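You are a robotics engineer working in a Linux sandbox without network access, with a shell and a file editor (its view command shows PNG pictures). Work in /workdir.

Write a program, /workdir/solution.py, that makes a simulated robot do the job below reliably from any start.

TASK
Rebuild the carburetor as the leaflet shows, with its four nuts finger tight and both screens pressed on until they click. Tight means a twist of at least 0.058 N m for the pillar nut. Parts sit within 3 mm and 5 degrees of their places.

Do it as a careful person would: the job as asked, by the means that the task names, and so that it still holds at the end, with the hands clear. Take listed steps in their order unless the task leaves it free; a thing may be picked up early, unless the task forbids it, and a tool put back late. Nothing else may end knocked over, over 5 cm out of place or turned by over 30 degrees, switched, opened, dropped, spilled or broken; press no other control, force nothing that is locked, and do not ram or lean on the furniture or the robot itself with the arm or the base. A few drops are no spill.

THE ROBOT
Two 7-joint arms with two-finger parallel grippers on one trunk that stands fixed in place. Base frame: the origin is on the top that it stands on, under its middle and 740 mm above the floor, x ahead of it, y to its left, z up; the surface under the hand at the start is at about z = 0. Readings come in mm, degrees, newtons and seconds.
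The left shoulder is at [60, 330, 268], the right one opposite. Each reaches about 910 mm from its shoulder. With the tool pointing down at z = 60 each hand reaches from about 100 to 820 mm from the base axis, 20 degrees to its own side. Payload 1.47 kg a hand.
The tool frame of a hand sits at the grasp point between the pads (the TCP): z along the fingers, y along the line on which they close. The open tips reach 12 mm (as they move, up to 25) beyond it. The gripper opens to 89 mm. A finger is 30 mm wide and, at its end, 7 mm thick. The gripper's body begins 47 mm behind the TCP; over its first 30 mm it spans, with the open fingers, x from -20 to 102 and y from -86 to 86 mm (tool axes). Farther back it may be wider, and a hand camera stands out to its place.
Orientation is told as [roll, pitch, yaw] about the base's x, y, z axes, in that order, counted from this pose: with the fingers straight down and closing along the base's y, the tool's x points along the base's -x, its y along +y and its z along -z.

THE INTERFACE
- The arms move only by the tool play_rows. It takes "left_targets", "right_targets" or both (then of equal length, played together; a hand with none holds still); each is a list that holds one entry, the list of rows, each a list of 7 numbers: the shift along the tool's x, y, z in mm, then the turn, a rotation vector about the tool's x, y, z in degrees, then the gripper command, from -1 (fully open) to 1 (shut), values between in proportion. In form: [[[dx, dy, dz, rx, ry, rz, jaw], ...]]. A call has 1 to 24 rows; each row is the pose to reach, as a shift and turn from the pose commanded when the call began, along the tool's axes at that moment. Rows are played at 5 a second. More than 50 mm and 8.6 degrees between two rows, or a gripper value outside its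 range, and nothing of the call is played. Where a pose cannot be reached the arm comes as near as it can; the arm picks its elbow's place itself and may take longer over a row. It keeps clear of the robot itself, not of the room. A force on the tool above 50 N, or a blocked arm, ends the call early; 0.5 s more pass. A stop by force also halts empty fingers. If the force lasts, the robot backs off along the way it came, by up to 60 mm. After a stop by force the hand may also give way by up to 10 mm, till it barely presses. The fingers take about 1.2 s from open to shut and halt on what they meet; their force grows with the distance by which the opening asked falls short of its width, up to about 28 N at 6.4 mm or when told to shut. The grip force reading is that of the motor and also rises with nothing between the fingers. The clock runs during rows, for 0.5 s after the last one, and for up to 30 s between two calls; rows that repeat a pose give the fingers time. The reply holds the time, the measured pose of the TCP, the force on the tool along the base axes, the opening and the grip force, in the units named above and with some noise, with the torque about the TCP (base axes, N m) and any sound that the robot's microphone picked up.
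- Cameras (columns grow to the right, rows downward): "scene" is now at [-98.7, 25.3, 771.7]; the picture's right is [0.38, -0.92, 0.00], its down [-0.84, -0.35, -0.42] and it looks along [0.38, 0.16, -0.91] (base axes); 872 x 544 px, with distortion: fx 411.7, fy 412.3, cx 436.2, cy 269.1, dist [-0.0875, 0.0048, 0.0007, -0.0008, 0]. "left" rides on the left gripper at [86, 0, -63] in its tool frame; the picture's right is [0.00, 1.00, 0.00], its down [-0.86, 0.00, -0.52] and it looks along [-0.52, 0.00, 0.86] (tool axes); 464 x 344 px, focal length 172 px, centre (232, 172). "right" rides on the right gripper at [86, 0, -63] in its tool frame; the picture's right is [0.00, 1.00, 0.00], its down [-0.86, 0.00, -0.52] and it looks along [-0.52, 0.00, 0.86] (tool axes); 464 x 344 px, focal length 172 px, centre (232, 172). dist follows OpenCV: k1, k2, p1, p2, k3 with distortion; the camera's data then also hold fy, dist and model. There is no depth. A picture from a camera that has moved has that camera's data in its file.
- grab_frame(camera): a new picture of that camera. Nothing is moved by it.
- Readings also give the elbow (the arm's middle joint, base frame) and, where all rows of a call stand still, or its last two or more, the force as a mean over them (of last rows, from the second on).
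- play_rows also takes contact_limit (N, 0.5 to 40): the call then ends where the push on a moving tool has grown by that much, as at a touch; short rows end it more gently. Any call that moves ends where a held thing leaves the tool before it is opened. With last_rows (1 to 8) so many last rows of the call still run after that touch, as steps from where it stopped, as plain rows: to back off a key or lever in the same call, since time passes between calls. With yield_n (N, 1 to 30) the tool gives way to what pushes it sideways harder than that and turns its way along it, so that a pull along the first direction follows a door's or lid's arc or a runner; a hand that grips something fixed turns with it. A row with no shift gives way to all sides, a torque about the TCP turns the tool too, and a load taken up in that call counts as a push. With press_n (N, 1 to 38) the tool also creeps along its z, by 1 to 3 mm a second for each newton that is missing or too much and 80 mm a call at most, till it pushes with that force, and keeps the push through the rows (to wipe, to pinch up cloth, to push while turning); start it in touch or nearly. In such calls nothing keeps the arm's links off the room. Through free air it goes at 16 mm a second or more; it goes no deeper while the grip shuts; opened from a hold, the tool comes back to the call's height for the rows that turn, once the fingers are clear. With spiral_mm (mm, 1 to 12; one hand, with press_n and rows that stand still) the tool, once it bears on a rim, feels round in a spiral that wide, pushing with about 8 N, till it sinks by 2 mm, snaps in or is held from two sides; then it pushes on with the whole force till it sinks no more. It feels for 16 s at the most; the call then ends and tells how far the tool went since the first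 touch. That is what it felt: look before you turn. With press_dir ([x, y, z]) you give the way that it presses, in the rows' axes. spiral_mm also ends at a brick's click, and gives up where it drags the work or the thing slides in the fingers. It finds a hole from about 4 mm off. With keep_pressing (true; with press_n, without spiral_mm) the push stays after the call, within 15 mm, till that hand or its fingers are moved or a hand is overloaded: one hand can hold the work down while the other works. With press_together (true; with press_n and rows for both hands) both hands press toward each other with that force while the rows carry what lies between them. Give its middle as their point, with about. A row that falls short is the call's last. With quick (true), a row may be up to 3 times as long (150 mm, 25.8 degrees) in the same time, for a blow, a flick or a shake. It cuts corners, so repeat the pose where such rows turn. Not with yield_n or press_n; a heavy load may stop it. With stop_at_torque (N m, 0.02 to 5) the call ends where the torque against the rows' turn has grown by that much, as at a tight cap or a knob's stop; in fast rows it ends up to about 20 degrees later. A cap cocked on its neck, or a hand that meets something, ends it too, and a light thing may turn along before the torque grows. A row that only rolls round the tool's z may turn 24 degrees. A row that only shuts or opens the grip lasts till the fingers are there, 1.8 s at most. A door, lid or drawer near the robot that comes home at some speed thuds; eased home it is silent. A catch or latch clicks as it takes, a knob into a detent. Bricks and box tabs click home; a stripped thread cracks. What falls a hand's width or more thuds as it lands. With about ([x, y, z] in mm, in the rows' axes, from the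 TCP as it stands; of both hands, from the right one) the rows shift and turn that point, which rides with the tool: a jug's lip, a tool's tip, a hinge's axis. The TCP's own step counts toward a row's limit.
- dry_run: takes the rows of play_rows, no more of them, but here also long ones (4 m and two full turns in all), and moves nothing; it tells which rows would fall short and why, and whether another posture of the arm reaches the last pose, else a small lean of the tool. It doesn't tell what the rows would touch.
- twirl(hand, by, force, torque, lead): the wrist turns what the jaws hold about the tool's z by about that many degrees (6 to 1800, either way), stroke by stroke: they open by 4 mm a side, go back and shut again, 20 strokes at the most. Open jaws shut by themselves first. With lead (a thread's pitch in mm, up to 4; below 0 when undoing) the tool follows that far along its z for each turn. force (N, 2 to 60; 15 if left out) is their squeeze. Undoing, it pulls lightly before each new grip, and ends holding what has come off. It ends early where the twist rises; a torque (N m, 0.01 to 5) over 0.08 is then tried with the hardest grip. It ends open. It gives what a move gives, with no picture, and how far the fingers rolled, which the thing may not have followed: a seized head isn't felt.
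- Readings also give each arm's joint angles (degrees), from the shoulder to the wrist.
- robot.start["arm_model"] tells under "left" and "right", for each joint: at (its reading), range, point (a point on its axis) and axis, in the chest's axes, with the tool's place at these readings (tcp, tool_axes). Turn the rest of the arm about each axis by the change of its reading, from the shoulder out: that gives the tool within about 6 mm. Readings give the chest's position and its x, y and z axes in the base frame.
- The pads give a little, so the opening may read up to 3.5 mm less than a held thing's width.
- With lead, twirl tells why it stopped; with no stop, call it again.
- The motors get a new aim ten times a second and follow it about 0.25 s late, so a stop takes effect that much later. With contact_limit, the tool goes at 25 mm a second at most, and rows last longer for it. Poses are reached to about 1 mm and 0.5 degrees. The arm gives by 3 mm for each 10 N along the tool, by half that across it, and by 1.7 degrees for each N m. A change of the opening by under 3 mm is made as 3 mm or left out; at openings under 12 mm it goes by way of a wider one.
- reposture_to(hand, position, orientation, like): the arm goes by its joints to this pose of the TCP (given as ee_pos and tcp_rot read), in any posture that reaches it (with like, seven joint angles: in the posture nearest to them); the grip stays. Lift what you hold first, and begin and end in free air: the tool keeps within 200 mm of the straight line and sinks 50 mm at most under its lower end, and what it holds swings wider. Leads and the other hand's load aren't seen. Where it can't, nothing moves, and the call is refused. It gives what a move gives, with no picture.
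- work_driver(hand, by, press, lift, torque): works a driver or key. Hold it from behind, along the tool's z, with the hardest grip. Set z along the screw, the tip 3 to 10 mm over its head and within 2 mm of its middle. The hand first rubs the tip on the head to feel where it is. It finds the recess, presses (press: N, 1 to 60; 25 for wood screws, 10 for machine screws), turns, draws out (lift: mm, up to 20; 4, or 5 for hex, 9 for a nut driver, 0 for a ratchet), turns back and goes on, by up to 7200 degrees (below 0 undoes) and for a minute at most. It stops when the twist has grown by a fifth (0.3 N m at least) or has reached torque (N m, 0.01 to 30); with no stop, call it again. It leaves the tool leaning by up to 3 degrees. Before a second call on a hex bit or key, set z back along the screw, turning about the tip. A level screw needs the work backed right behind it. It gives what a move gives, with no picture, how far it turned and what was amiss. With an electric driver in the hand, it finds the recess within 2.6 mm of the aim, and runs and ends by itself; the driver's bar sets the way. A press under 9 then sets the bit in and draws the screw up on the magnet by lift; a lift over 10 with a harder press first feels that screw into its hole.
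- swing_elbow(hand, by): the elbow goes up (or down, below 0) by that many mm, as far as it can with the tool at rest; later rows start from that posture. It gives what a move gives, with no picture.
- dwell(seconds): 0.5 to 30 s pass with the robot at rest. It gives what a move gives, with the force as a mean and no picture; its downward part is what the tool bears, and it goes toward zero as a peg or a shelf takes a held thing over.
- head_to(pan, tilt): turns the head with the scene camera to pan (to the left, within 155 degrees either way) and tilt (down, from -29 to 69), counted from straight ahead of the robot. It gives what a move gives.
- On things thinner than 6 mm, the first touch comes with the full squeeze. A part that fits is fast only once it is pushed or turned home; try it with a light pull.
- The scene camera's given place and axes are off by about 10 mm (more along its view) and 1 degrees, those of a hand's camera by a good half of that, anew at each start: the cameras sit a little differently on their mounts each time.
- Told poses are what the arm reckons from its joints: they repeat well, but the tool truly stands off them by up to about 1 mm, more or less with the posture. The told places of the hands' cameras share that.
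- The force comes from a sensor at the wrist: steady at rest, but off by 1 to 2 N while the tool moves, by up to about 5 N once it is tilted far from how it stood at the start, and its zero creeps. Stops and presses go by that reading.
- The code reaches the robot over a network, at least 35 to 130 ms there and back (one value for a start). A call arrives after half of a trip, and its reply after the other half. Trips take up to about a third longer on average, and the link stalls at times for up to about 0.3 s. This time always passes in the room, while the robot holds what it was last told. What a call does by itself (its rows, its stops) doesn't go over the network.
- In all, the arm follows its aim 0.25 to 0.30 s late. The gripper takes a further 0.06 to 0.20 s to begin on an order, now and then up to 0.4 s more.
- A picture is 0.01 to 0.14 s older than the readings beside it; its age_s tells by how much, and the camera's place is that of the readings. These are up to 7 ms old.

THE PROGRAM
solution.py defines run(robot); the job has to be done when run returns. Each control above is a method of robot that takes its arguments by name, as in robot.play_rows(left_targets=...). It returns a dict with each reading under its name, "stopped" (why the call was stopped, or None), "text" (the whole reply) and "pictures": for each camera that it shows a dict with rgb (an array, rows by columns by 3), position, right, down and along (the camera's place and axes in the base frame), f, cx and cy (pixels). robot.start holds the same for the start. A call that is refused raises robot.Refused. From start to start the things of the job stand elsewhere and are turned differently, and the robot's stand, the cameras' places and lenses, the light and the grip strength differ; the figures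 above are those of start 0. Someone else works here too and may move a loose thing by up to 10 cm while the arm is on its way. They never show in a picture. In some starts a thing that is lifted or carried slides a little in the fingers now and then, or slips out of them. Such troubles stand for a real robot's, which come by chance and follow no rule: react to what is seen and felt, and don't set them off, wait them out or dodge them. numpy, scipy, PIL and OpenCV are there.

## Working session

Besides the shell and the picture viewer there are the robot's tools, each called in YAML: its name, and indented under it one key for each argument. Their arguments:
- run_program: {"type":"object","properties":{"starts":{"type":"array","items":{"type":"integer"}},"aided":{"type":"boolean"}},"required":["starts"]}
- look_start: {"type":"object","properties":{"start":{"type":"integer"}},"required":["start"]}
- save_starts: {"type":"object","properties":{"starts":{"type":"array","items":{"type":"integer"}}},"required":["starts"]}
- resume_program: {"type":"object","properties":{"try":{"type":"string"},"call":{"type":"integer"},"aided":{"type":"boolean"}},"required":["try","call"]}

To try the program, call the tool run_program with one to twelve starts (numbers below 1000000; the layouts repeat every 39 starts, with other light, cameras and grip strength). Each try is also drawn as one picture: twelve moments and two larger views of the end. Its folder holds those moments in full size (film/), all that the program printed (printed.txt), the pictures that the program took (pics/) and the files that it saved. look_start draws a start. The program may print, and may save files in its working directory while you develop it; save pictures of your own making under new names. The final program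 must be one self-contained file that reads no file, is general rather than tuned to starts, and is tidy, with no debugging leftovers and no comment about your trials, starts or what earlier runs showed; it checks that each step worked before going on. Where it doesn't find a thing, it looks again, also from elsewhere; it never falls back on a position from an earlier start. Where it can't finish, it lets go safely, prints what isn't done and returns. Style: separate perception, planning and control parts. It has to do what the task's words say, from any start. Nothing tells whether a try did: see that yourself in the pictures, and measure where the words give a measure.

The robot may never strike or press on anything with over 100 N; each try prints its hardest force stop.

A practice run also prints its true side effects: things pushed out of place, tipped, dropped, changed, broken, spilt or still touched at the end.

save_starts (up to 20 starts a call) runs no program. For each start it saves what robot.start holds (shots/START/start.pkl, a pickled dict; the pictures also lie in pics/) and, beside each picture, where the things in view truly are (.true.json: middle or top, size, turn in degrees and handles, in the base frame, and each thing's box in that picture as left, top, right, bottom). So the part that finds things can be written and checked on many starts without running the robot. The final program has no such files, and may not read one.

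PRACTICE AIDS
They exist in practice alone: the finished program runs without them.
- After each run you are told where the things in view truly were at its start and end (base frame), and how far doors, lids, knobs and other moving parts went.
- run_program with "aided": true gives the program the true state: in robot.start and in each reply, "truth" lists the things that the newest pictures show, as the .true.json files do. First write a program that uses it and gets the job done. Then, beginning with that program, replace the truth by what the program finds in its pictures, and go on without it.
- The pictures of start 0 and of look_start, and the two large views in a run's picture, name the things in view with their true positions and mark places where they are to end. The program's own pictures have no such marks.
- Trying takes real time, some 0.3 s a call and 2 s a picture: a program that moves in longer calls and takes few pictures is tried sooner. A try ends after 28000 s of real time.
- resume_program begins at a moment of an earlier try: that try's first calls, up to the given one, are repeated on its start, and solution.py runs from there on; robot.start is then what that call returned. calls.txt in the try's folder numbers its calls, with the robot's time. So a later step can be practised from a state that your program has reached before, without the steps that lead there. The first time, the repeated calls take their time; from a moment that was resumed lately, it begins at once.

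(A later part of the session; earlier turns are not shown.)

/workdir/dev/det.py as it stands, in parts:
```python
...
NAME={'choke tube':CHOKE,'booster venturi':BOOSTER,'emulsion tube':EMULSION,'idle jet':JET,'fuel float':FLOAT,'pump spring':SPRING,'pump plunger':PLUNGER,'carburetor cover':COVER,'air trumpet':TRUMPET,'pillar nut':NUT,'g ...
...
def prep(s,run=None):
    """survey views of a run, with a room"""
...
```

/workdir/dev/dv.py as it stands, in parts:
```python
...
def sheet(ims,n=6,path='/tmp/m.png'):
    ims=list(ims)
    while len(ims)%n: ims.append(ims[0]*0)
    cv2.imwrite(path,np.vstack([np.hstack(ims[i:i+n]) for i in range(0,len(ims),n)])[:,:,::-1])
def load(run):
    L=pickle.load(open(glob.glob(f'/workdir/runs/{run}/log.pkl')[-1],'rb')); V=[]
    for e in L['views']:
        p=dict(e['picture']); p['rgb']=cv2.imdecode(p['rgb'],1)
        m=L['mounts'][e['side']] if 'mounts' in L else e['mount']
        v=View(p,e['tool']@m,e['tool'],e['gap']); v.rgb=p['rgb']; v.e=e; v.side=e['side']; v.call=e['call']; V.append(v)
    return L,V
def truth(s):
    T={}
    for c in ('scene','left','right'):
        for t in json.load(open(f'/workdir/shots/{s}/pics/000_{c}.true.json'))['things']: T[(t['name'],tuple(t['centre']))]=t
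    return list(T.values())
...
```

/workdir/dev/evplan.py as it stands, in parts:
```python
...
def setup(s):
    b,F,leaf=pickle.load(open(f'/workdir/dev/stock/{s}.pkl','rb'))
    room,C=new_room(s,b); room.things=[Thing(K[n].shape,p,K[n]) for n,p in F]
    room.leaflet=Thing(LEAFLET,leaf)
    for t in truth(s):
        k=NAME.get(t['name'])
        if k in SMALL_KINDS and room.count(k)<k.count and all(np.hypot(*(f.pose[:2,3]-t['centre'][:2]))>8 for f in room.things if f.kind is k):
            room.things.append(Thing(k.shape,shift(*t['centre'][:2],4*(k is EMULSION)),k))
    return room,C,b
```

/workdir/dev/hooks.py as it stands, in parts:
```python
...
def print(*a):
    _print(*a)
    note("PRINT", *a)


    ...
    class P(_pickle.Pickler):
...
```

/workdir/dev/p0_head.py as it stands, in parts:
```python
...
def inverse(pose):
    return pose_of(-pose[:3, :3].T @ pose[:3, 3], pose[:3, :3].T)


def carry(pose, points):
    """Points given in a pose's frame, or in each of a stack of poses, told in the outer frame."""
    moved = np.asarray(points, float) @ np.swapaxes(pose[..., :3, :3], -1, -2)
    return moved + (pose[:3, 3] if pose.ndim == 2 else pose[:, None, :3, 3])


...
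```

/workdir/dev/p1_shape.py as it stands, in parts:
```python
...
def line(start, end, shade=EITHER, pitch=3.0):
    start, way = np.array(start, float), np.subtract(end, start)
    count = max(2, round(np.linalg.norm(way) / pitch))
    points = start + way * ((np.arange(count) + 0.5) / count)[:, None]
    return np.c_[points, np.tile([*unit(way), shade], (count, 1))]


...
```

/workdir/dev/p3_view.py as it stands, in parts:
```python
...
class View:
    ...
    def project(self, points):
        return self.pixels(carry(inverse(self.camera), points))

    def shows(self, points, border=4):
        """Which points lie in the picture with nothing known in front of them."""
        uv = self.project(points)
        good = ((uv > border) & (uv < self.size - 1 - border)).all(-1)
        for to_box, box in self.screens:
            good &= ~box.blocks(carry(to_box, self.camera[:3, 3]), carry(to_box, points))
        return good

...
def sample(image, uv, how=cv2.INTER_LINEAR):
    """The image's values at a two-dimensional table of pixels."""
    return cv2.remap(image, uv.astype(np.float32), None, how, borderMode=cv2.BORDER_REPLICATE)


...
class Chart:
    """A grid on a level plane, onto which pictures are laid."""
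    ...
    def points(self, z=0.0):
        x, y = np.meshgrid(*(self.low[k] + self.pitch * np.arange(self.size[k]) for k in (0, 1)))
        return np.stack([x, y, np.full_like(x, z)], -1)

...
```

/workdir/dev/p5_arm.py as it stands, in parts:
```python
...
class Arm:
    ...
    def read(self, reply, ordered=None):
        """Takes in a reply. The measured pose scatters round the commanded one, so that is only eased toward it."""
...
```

```bash
cd /workdir/dev; cat > /tmp/a.py <<'E'
exec(open('det.py').read())
ims=[]
for s in (10,2,13,19,5,0):
    room,C,V=prep(s); b=room.body.pose
    ch=Chart(b[:2,3]+(-300,-700),b[:2,3]+(400,-250),1.5); P=ch.points(0); best_=np.zeros(P.shape[:2]); im=np.zeros((*P.shape[:2],3),np.uint8)
    for v in V:
        loc=carry(inverse(v.camera),P); w=v.shows(P[::3,::3],2); w=cv2.resize(w.astype(np.uint8),P.shape[1::-1],interpolation=0)*(loc[...,2]>10)*((v.camera[2,3])/np.linalg.norm(loc,axis=-1))**2
        m=w>best_; im[m]=sample(v.rgb,v.project(P))[m]; best_[m]=w[m]
    for y in (-415,-560): cv2.line(im,(0,int((y+700)/1.5)),(12,int((y+700)/1.5)),(255,255,0))
    cv2.putText(im,str(s),(20,20),0,.6,(255,255,0)); ims.append(im[:300,:465])
sheet(ims,3)
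from collections import defaultdict
D=defaultdict(list)
for s in range(20):
    b=pickle.load(open(f'stock/{s}.pkl','rb'))[0]
    for t in truth(s):
        if t['name'] not in NAME: D[t['name']].append((np.array(t['centre'])-[*b[:2,3],0]).round().tolist()+[t.get('size')])
for n,l in D.items(): print(n,len(l),l[:3])
E
python3 - < /tmp/a.py
```

```text
(no output)
```

View /tmp/m.png

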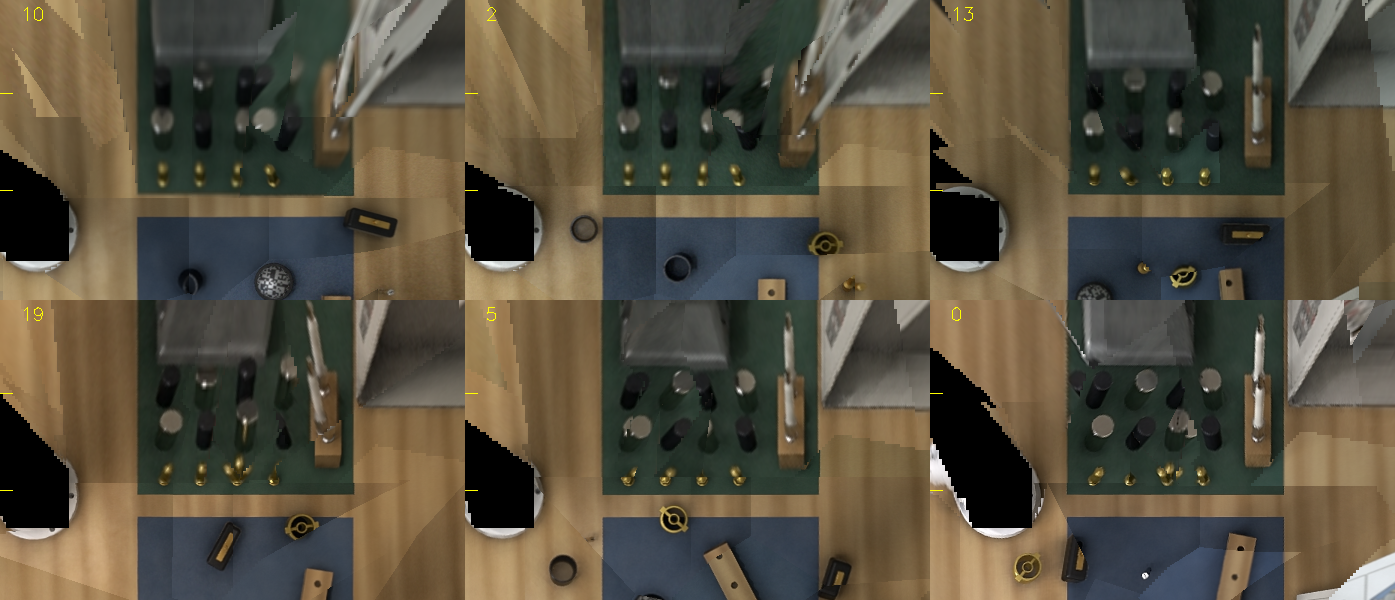

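```bash
cd /workdir/dev; wc -l *.py; cat p0_head.py p1_shape.py p2_hand.py
```

```text
    26 base0.py
    26 det.py
    20 diag.py
    39 dv.py
    20 evall.py
    14 evdet.py
    21 evlie.py
    10 evplan.py
    22 fake.py
    25 geo.py
   119 hooks.py
    28 ik.py
    26 kin0.py
     9 lie.py
   130 p0_head.py
   267 p1_shape.py
    38 p2_hand.py
   498 p3_view.py
   517 p4_plan.py
   154 p5_arm.py
   137 p6_crew.py
   346 p7_job.py
     4 sub.py
  2496 total
"""Rebuilds the carburetor: finds the body and its parts, then fits them in the leaflet's order.

Lengths are in mm and angles in degrees. A pose is a 4 x 4 matrix in the robot's base frame.
"""
from copy import copy
from dataclasses import dataclass
from functools import cached_property, lru_cache

import cv2
import numpy as np
from scipy.spatial.transform import Rotation

# ======================================================================================
# Geometry
# ======================================================================================

UP = np.array([0.0, 0.0, 1.0])


def unit(v):
    return v / np.maximum(np.linalg.norm(v, axis=-1, keepdims=True), 1e-12)


def wrap(angle, period=360):
    return (angle + period / 2) % period - period / 2


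def pose_of(position=(0, 0, 0), axes=np.eye(3)):
    pose = np.eye(4)
    pose[:3, :3], pose[:3, 3] = axes, position
    return pose


def shift(x=0.0, y=0.0, z=0.0):
    return pose_of((x, y, z))


def turn(x=0.0, y=0.0, z=0.0):
    """The turn by a rotation vector."""
    return pose_of(axes=Rotation.from_rotvec([x, y, z], degrees=True).as_matrix())


def inverse(pose):
    return pose_of(-pose[:3, :3].T @ pose[:3, 3], pose[:3, :3].T)


def carry(pose, points):
    """Points given in a pose's frame, or in each of a stack of poses, told in the outer frame."""
    moved = np.asarray(points, float) @ np.swapaxes(pose[..., :3, :3], -1, -2)
    return moved + (pose[:3, 3] if pose.ndim == 2 else pose[:, None, :3, 3])


def nudged(pose, step):
    """The pose shifted by step[:3] and turned about its own origin by step[3:], in the outer axes."""
    return pose_of(pose[:3, 3] + step[:3], turn(*step[3:6])[:3, :3] @ pose[:3, :3])


def raised(pose, by):
    return shift(z=by) @ pose


def between(a, b, share):
    """The pose that lies that share of the way from a to b."""
    return nudged(a, share * np.r_[b[:3, 3] - a[:3, 3], rotation_vector(b @ inverse(a))])


def rotation_vector(pose):
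    return Rotation.from_matrix(pose[:3, :3]).as_rotvec(degrees=True)


def heading(pose):
    return np.degrees(np.arctan2(pose[1, 0], pose[0, 0]))


def lean(pose):
    """The angle between a pose's z and the vertical, either way up."""
    return np.degrees(np.arccos(min(1.0, abs(pose[2, 2]))))


def apart(a, b):
    """The level distance between two poses."""
    return float(np.linalg.norm(a[:2, 3] - b[:2, 3]))


class Box:
    """A solid between two corners."""

    def __init__(self, low, high):
        self.low, self.high = np.minimum(low, high), np.maximum(low, high)
        self.middle, self.half = (self.low + self.high) / 2, (self.high - self.low) / 2
        self.span = np.linalg.norm(np.abs(self.middle) + self.half)

    def skin(self, pitch):
        """Points spread over the box's faces."""
        ticks = [np.linspace(-1, 1, max(2, int(np.ceil(2 * half / pitch)) + 1)) for half in self.half]
        grid = np.stack(np.meshgrid(*ticks), -1).reshape(-1, 3)
        return self.middle + self.half * grid[np.abs(grid).max(1) == 1]

    def distance(self, points):
        d = np.abs(points - self.middle) - self.half
        return np.linalg.norm(np.maximum(d, 0), axis=-1) + np.minimum(d.max(-1), 0)

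    def blocks(self, eye, points):
        """Which points the box hides from the eye."""
        way = points - eye
        way = np.where(np.abs(way) < 1e-9, 1e-9, way)
        a, b = (self.low - eye) / way, (self.high - eye) / way
        enter, leave = np.minimum(a, b).max(-1), np.maximum(a, b).min(-1)
        return (enter < leave) & (enter < 1) & (leave > 0)


class Drum:
    """An upright cylinder, cone or tube."""

    def __init__(self, radius, foot, top, bore=0.0, top_radius=None, at=(0, 0)):
        self.radius, self.foot, self.top, self.bore, self.at = radius, foot, top, bore, np.array(at, float)
        self.top_radius = radius if top_radius is None else top_radius
        widest = max(radius, self.top_radius)
        self.low, self.high = np.r_[self.at - widest, foot], np.r_[self.at + widest, top]
        self.span = np.hypot(np.hypot(*at) + widest, max(abs(foot), abs(top)))

    def distance(self, points):
        r, z = np.linalg.norm(points[..., :2] - self.at, axis=-1), points[..., 2]
        side = r - np.interp(z, (self.foot, self.top), (self.radius, self.top_radius))
        if self.bore:
            side = np.maximum(side, self.bore - r)
        end = np.maximum(self.foot - z, z - self.top)
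        return np.hypot(np.maximum(side, 0), np.maximum(end, 0)) + np.minimum(np.maximum(side, end), 0)


# ======================================================================================
# What the things look like
# ======================================================================================

DARK_INSIDE, DARK_OUTSIDE, EITHER = 1, -1, 0


def ring(radius, z, at=(0, 0), shade=EITHER, skip=0.0):
    """Edge samples round a level circle: rows of point, tangent and the side that is darker."""
    a = np.linspace(0, 2 * np.pi, int(np.clip(radius * 3, 16, 48)), endpoint=False) + 0.05
    a = a[np.abs(np.sin(a)) >= skip]
    o = np.zeros_like(a)
    return np.c_[at[0] + radius * np.cos(a), at[1] + radius * np.sin(a), o + z, -np.sin(a), np.cos(a), o, o + shade]


def line(start, end, shade=EITHER, pitch=3.0):
    start, way = np.array(start, float), np.subtract(end, start)
    count = max(2, round(np.linalg.norm(way) / pitch))
    points = start + way * ((np.arange(count) + 0.5) / count)[:, None]
    return np.c_[points, np.tile([*unit(way), shade], (count, 1))]


def frame(x0, x1, y0, y1, z, corner=0.0, shade=EITHER, pitch=3.0):
    """Edge samples along a level rectangle, without its rounded corners."""
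    c = corner
    sides = [((x0 + c, y0), (x1 - c, y0)), ((x1, y0 + c), (x1, y1 - c)),
             ((x1 - c, y1), (x0 + c, y1)), ((x0, y1 - c), (x0, y0 + c))]
    return np.vstack([line((*a, z), (*b, z), shade, pitch) for a, b in sides])


class Shape:
    """The solids that make up a thing, and the edges that a camera can see on it."""

    def __init__(self, solids, edges=(np.zeros((0, 7)),), walls=(), coiled=False):
        self.solids, self.edges, self.walls = solids, np.vstack(edges), [(*wall, 0, 0)[:6] for wall in walls]
        self.coiled, self.fuzzy = coiled, False
        self.span = max(solid.span for solid in solids)
        self.bounds = Box(np.min([solid.low for solid in solids], 0), np.max([solid.high for solid in solids], 0))
        self.radius = self.bounds.half[:2].max() * (1.25 if self.bounds.half[:2].min() > 60 else 1)

    def distance(self, points):
        return np.min([solid.distance(points) for solid in self.solids], axis=0)

    @cached_property
    def core(self):
        """Points spread through the inside."""
        ticks = np.linspace(-0.9, 0.9, 9)
        grid = self.bounds.middle + self.bounds.half * np.stack(np.meshgrid(ticks, ticks, ticks), -1).reshape(-1, 3)
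        return grid[self.distance(grid) < -0.5]

    @cached_property
    def fallen(self):
        """The same thing with the edges that show when it lies on its side or stands on its head."""
        solids, edges, walls = [], [], []
        for solid in self.solids:
            if isinstance(solid, Drum):
                solids.append(Drum(solid.radius, solid.foot, solid.top, 0, solid.top_radius, solid.at))
                edges += [ring(solid.radius, solid.foot, solid.at)[::2], ring(solid.top_radius, solid.top, solid.at)[::2]]
                if solid.radius == solid.top_radius:
                    walls += 2 * [(solid.radius, solid.foot + 0.5, solid.top - 0.5, EITHER, *solid.at)]
            else:
                solids.append(solid)
                corners = solid.skin(np.inf)
                edges += [line(a, b) for a in corners for b in corners if (a < b).sum() == 1 and (a <= b).all()]
        shape = Shape(solids, edges, walls)
        shape.fuzzy = self.coiled
        return shape

    def resting(self, tilt, roll=0):
        """The pose in which the thing rests, tipped over that far, with its middle over the origin."""
        pose = turn(y=tilt) @ turn(z=roll) @ shift(*-self.bounds.middle)
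        return raised(pose, -carry(pose, self.edges[:, :3])[:, 2].min())

    def lengthwise(self, pose):
        """The level step that takes the thing, in that pose, just past its own end."""
        return max(2.2 * self.bounds.half[:, None] * pose[:3, :3].T * [1, 1, 0], key=np.linalg.norm)

    def seen_from(self, eye):
        """The fixed edges and the flanks of round walls that the thing itself doesn't hide."""
        edges = [self.edges]
        for radius, foot, top, shade, x, y in self.walls:
            spread = np.arccos(min(1.0, radius / max(np.hypot(eye[0] - x, eye[1] - y), 1e-6)))
            for side in (1, -1):
                a = np.arctan2(eye[1] - y, eye[0] - x) + side * spread
                ends = [(x + radius * np.cos(a), y + radius * np.sin(a), z) for z in (foot, top)]
                edges.append(line(*ends[::side], shade, 2.0))
        edges = np.vstack(edges)
        steps = np.geomspace(0.8, 70, 20)[:, None, None]
        rays = edges[:, :3] + steps * unit(eye - edges[:, :3])
        return edges[self.distance(rays).min(0) > -0.25]


# The body's frame lies on its top face between the barrels, with x toward the float chamber.
DECK = 118.0
BARRELS = [(0, 45), (0, -45)]
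MAIN_WELLS = [(17, 10.5), (17, -10.5)]
IDLE_WELLS = [(-14, 10.5), (-14, -10.5)]
PUMP_WELL = (72, -45)
CHAMBER = (70.2, 23)
STUDS = [(42, 45), (42, -45), (-42, 45), (-42, -45)]
BARE_DECK = [(38, 0, 0), (-35, 0, 0), (38, 20, 0), (-35, 20, 0), (45, -20, 0)]
STUD_TOP = 16.0
COVER_THICK = 6.0
FLANGE_THICK = 5.0


def body_shape():
    edges = [frame(-52, 92, -74, 74, 0, 13, pitch=5), frame(54.4, 86, -11.8, 57.8, 0, 2, DARK_INSIDE),
             ring(8.4, -1, PUMP_WELL, DARK_INSIDE)]
    edges += [ring(19.2, -1, at, DARK_INSIDE, skip=0.35) for at in BARRELS]
    edges += [ring(5.6, -1, at, DARK_INSIDE) for at in MAIN_WELLS]
    edges += [ring(4.7, -1, at, DARK_INSIDE) for at in IDLE_WELLS]
    return Shape([Drum(3.5, 0, STUD_TOP, at=at) for at in STUDS], edges)


def choke_shape():
    return Shape([Drum(18.3, 0, 26, 16.5)],
                 [ring(18.3, 25.5, shade=DARK_INSIDE), ring(18.3, 0.6, shade=DARK_INSIDE)],
                 [(18.3, 1, 25, DARK_INSIDE)])


def booster_shape():
    edges = [ring(15.6, 24, shade=DARK_INSIDE, skip=0.2), ring(18.3, 23, skip=0.3), ring(18.3, 0.7),
             ring(7.3, 23, shade=DARK_OUTSIDE, skip=0.35), ring(5.6, 23, shade=DARK_INSIDE)]
    for s in (1, -1):
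        edges.append(line((s * 22.8, -3.5, 24), (s * 22.8, 3.5, 24), pitch=1.4))
        for t in (1, -1):
            edges.append(line((s * 19, t * 4, 24), (s * 22.5, t * 4, 24), pitch=1.2))
            edges.append(line((s * 8.5, t * 1.6, 22), (s * 14.5, t * 1.6, 22), pitch=2.0))
    tabs = [Box((s * 17, -3.5, 16), (s * 22.8, 3.5, 23.5)) for s in (1, -1)]
    return Shape([Drum(18.3, 0, 23.5, 15.8), Drum(7.2, 4, 22.5, 5.7), *tabs], edges, [(18.3, 1, 22, EITHER)])


def emulsion_shape():
    return Shape([Drum(5, 35, 48), Drum(3.5, 6, 35), Drum(4.6, 0, 6)], [ring(5, 47.6)],
                 [(5, 35, 47, EITHER), (3.5, 21, 31, EITHER)])


def jet_shape():
    return Shape([Drum(4, 16, 28), Drum(2.7, 6, 16), Drum(3.5, 0, 6)], [ring(4.05, 27.5)], [(4.05, 17, 27, EITHER)])


def float_shape():
    return Shape([Box((-32.3, -13.3, 0.7), (32.3, 13.3, 23.1)), Drum(2.5, 25, 34)],
                 [frame(-20, 20, -4.2, 4.2, 26.9, 0.7, DARK_OUTSIDE, 2), frame(-32.3, 32.3, -13.3, 13.3, 23.1, 4, DARK_INSIDE, 4),
                  frame(-32.3, 32.3, -13.3, 13.3, 2, 4, DARK_INSIDE, 4)])


def spring_shape():
    return Shape([Drum(6.6, 0, 19.6)], [ring(7.5, 19.4), ring(5.2, 19.4, shade=DARK_INSIDE), ring(7.5, 0.8)],
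                 [(7.5, 1, 19, EITHER)], coiled=True)


def plunger_shape():
    return Shape([Drum(5.3, 26, 36), Drum(3.8, 12, 26), Drum(7.9, 0, 12)],
                 [ring(5.3, 35.3), ring(7.9, 12), ring(7.9, 0.8)],
                 [(5.3, 27, 35, EITHER), (3.9, 14, 24, EITHER), (7.9, 1, 11, EITHER)])


def cover_shape():
    t = COVER_THICK
    edges = [frame(-52, 92, -74, 74, t, 13, pitch=6), ring(6.5, t, PUMP_WELL, DARK_INSIDE),
             ring(4.9, 24, (10, 0), DARK_INSIDE)]
    edges += [ring(18.2, t, at) for at in BARRELS] + [ring(3.5, t, at, DARK_INSIDE) for at in STUDS]
    return Shape([Box((-52, -74, 0), (92, 74, t)), Box((-6, -11, 0), (46, 11, 24)),
                  Box((56, -10, 0), (84, 56, 14)), Drum(7, 0, 33, at=CHAMBER)], edges)


def trumpet_shape():
    t, edges = FLANGE_THICK, [ring(24.6, 35.3)]
    for s in (1, -1):
        ear = ring(8.5, t, (s * 42, 0))
        edges += [ring(3.2, t, (s * 42, 0)), ear[s * ear[:, 0] > 44]]
        edges += [line((s * 10, k * 22.6, t), (s * 44.5, k * 8.1, t)) for k in (1, -1)]
    return Shape([Drum(20, 0, 22), Drum(20, 22, 35.5, top_radius=24.5), Box((-50, -8, 0), (50, 8, t)),
                  Box((-28, -17, 0), (28, 17, t))], edges)


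def nut_shape():
    corners = [(6.9 * np.cos(a), 6.9 * np.sin(a)) for a in np.radians(np.arange(0, 361, 60))]
    edges = [ring(7.5, 1.5)] + [line((*a, 46), (*b, 46), pitch=1.6) for a, b in zip(corners, corners[1:])]
    edges += [line((*a, 5), (*a, 44), pitch=4) for a in corners[:6]]
    return Shape([Drum(6.2, 0, 46), Drum(5, 46, 49, top_radius=2), Drum(7.4, 0, 1.5)], edges)


def screen_shape():
    return Shape([Drum(28, 0, 12), Drum(23, 12, 15), Drum(22, 15, 21, top_radius=8)],
                 [ring(28, 12, shade=DARK_INSIDE), ring(28, 0.4, shade=DARK_INSIDE), ring(23.1, 15.5, shade=DARK_OUTSIDE)])


RACK_HOLES = [(x, 0) for x in (-69, -23, 23, 69)]
RACK_FLOOR = 4.0


def jet_block_shape():
    holes = [ring(5.4, 21.5, at, DARK_INSIDE) for at in RACK_HOLES]
    return Shape([Box((-88, -18.5, 0), (88, 18.5, 21.5))], [frame(-88, 88, -18.5, 18.5, 21.5, 2, pitch=5), *holes])


def nut_block_shape():
    holes = [ring(8.9, 15.5, (x, y), DARK_INSIDE) for x in (-24, 24) for y in (-24, 24)]
    return Shape([Box((-43, -43, 0), (43, 43, 15.5))], [frame(-43, 43, -43, 43, 15.5, 2, pitch=5), *holes])


@dataclass(frozen=True, eq=False)
class Kind:
    """A sort of thing on the bench."""
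    name: str
    shape: Shape
    count: int
    level: float         # the height at which its clearest edges lie
    period: int = 0      # the turn after which it looks the same; 0 if it is round
    colours: Box = None  # the range of its brightness, warmth and redness, where that helps to tell it
    falls: tuple = ()    # the other ways in which it can come to rest, each a tilt and a roll


BRASS = Box((-1.6, 0.33, -0.05), (0.5, 1.0, 0.4))
STEEL = Box((-1.3, -0.35, -0.2), (0.6, 0.5, 0.2))
BLACK = Box((-3.0, -0.2, -0.1), (-0.7, 0.32, 0.16))
ON_SIDE, ON_HEAD = (90, 0), (180, 0)
CHOKE = Kind("choke tube", choke_shape(), 2, 25.5, 0, BLACK, (ON_SIDE,))
BOOSTER = Kind("booster venturi", booster_shape(), 2, 23.5, 180, BRASS, ((90, 90), (90, 45), (90, 135), ON_HEAD))
EMULSION = Kind("emulsion tube", emulsion_shape(), 2, 47.6, 0, BRASS, (ON_SIDE,))
JET = Kind("idle jet", jet_shape(), 2, 27.5, 0, STEEL, (ON_SIDE,))
FLOAT = Kind("float", float_shape(), 1, 25.0, 180, BLACK, ((90, 90), ON_HEAD))
SPRING = Kind("pump spring", spring_shape(), 1, 19.2, 0, STEEL, (ON_SIDE,))
PLUNGER = Kind("pump plunger", plunger_shape(), 1, 35.3, 0, BRASS, ((96, 0),))
COVER = Kind("cover", cover_shape(), 1, COVER_THICK, 360)
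TRUMPET = Kind("trumpet", trumpet_shape(), 2, 35.3, 180, None, ((90, 90), ON_HEAD))
NUT = Kind("pillar nut", nut_shape(), 4, 46.0, 60, STEEL, ((91.5, 30),))
SCREEN = Kind("screen", screen_shape(), 2, 12.0)
JET_BLOCK = Kind("jet block", jet_block_shape(), 1, 21.5, 180)
NUT_BLOCK = Kind("nut block", nut_block_shape(), 1, 15.5, 90)
LARGE_KINDS = [COVER, JET_BLOCK, NUT_BLOCK, TRUMPET, SCREEN, FLOAT, BOOSTER, CHOKE]
SMALL_KINDS = [NUT, EMULSION, SPRING, PLUNGER, JET]
PARTS = [kind for kind in LARGE_KINDS + SMALL_KINDS if kind not in (JET_BLOCK, NUT_BLOCK)]


@dataclass(eq=False)
class Thing:
    shape: Shape
    pose: np.ndarray
    kind: Kind = None

    @property
    def upright(self):
        return self.pose[2, 2] > 0.9

    @property
    def middle(self):
        return carry(self.pose, self.shape.bounds.middle)

    def distance(self, points):
        return self.shape.distance(carry(inverse(self.pose), points))


BODY = body_shape()
BODY_BLOCK = Shape([Box((-52, -74, -11), (92, 74, 0)), Box((-37, -77, -DECK), (32, 77, 0)), Box((30, -60, -52), (90, 63, 0)),
                    Box((-50.5, -85.5, -DECK), (80.5, 85.5, 10.5 - DECK)), Box((-26, -83, -77), (11, -74, -26))] + BODY.solids)

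# The leaflet's frame lies at the middle of its lower edge and leans back with it.
LEAFLET_LEAN = turn(y=30)
LEAFLET = Shape([Box((0.5, -210, 0), (10, 210, 311))],
                [line((0, -210, 0), (0, 210, 0), pitch=8), line((0, 210, 0), (0, 210, 130), pitch=5),
                 line((0, -210, 130), (0, -210, 0), pitch=5)])


# The hand: its camera's nominal place, and how far the fingertips reach beyond the TCP.
CAMERA_MOUNT = pose_of((86, 0, -63), np.array([[0, 1, 0], [-0.8567, 0, -0.5158], [-0.5158, 0, 0.8567]]).T)
HAND_DOWN = turn(y=180)
FULL_GAP = 88.8


def tip_reach(gap):
    return float(np.interp(gap, (0, 22, 44, 56, 67, 78, FULL_GAP), (24.6, 25.2, 24.1, 22.4, 19.7, 16.3, 12.0)))


def finger_boxes(gap):
    """The fingers and their links in the tool frame."""
    tip, inner = tip_reach(gap), gap / 2
    return [box for side in (1, -1) for box in (
        Box((-15.5, side * (inner - 0.3), tip - 11), (15.5, side * (inner + 8), tip + 0.5)),
        Box((-15.5, side * (inner - 0.3), tip - 44), (15.5, side * (inner + 14), tip - 9)),
        Box((-17, side * (inner + 2), -75), (17, side * (inner + 24), tip - 40)))]


@lru_cache(maxsize=32)
def hand_skin(gap):
    """Points all over the hand and its camera in the tool frame, closest at the fingertips."""
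    housing = [Box((-26, -54, -90), (28, 54, -45)), Box((-41, -54, -150), (41, 54, -90)),
               Box((-56, -20, -115), (-26, 20, -78)), Box((62, -20, -94), (106, 20, -46)),
               Box((30, -12, -125), (82, 12, -86))]
    pitches = [4, 7, 12] * 2 + [13] * len(housing)
    y, z = np.interp(gap, (8, 44, FULL_GAP), (59, 74, 89)), np.interp(gap, (8, 44, FULL_GAP), (-43, -52, -66))
    knuckle = [(gap / 2 + 15, tip_reach(gap) - 36), (y - 8, z + 11), (y, z + 4), (y, z - 10), (54, -90)]
    links = [line((x, side * a[0], a[1]), (x, side * b[0], b[1]), pitch=6)[:, :3]
             for a, b in zip(knuckle, knuckle[1:]) for x in (-16, -5, 5, 16) for side in (1, -1)]
    return np.vstack(links + [box.skin(pitch) for box, pitch in zip(finger_boxes(gap) + housing, pitches)])


def hand_at(x, y, z, yaw):
    """The tool pointing down, with its camera on the side of that heading."""
    return shift(x, y, z) @ turn(z=yaw + 180) @ HAND_DOWN
```

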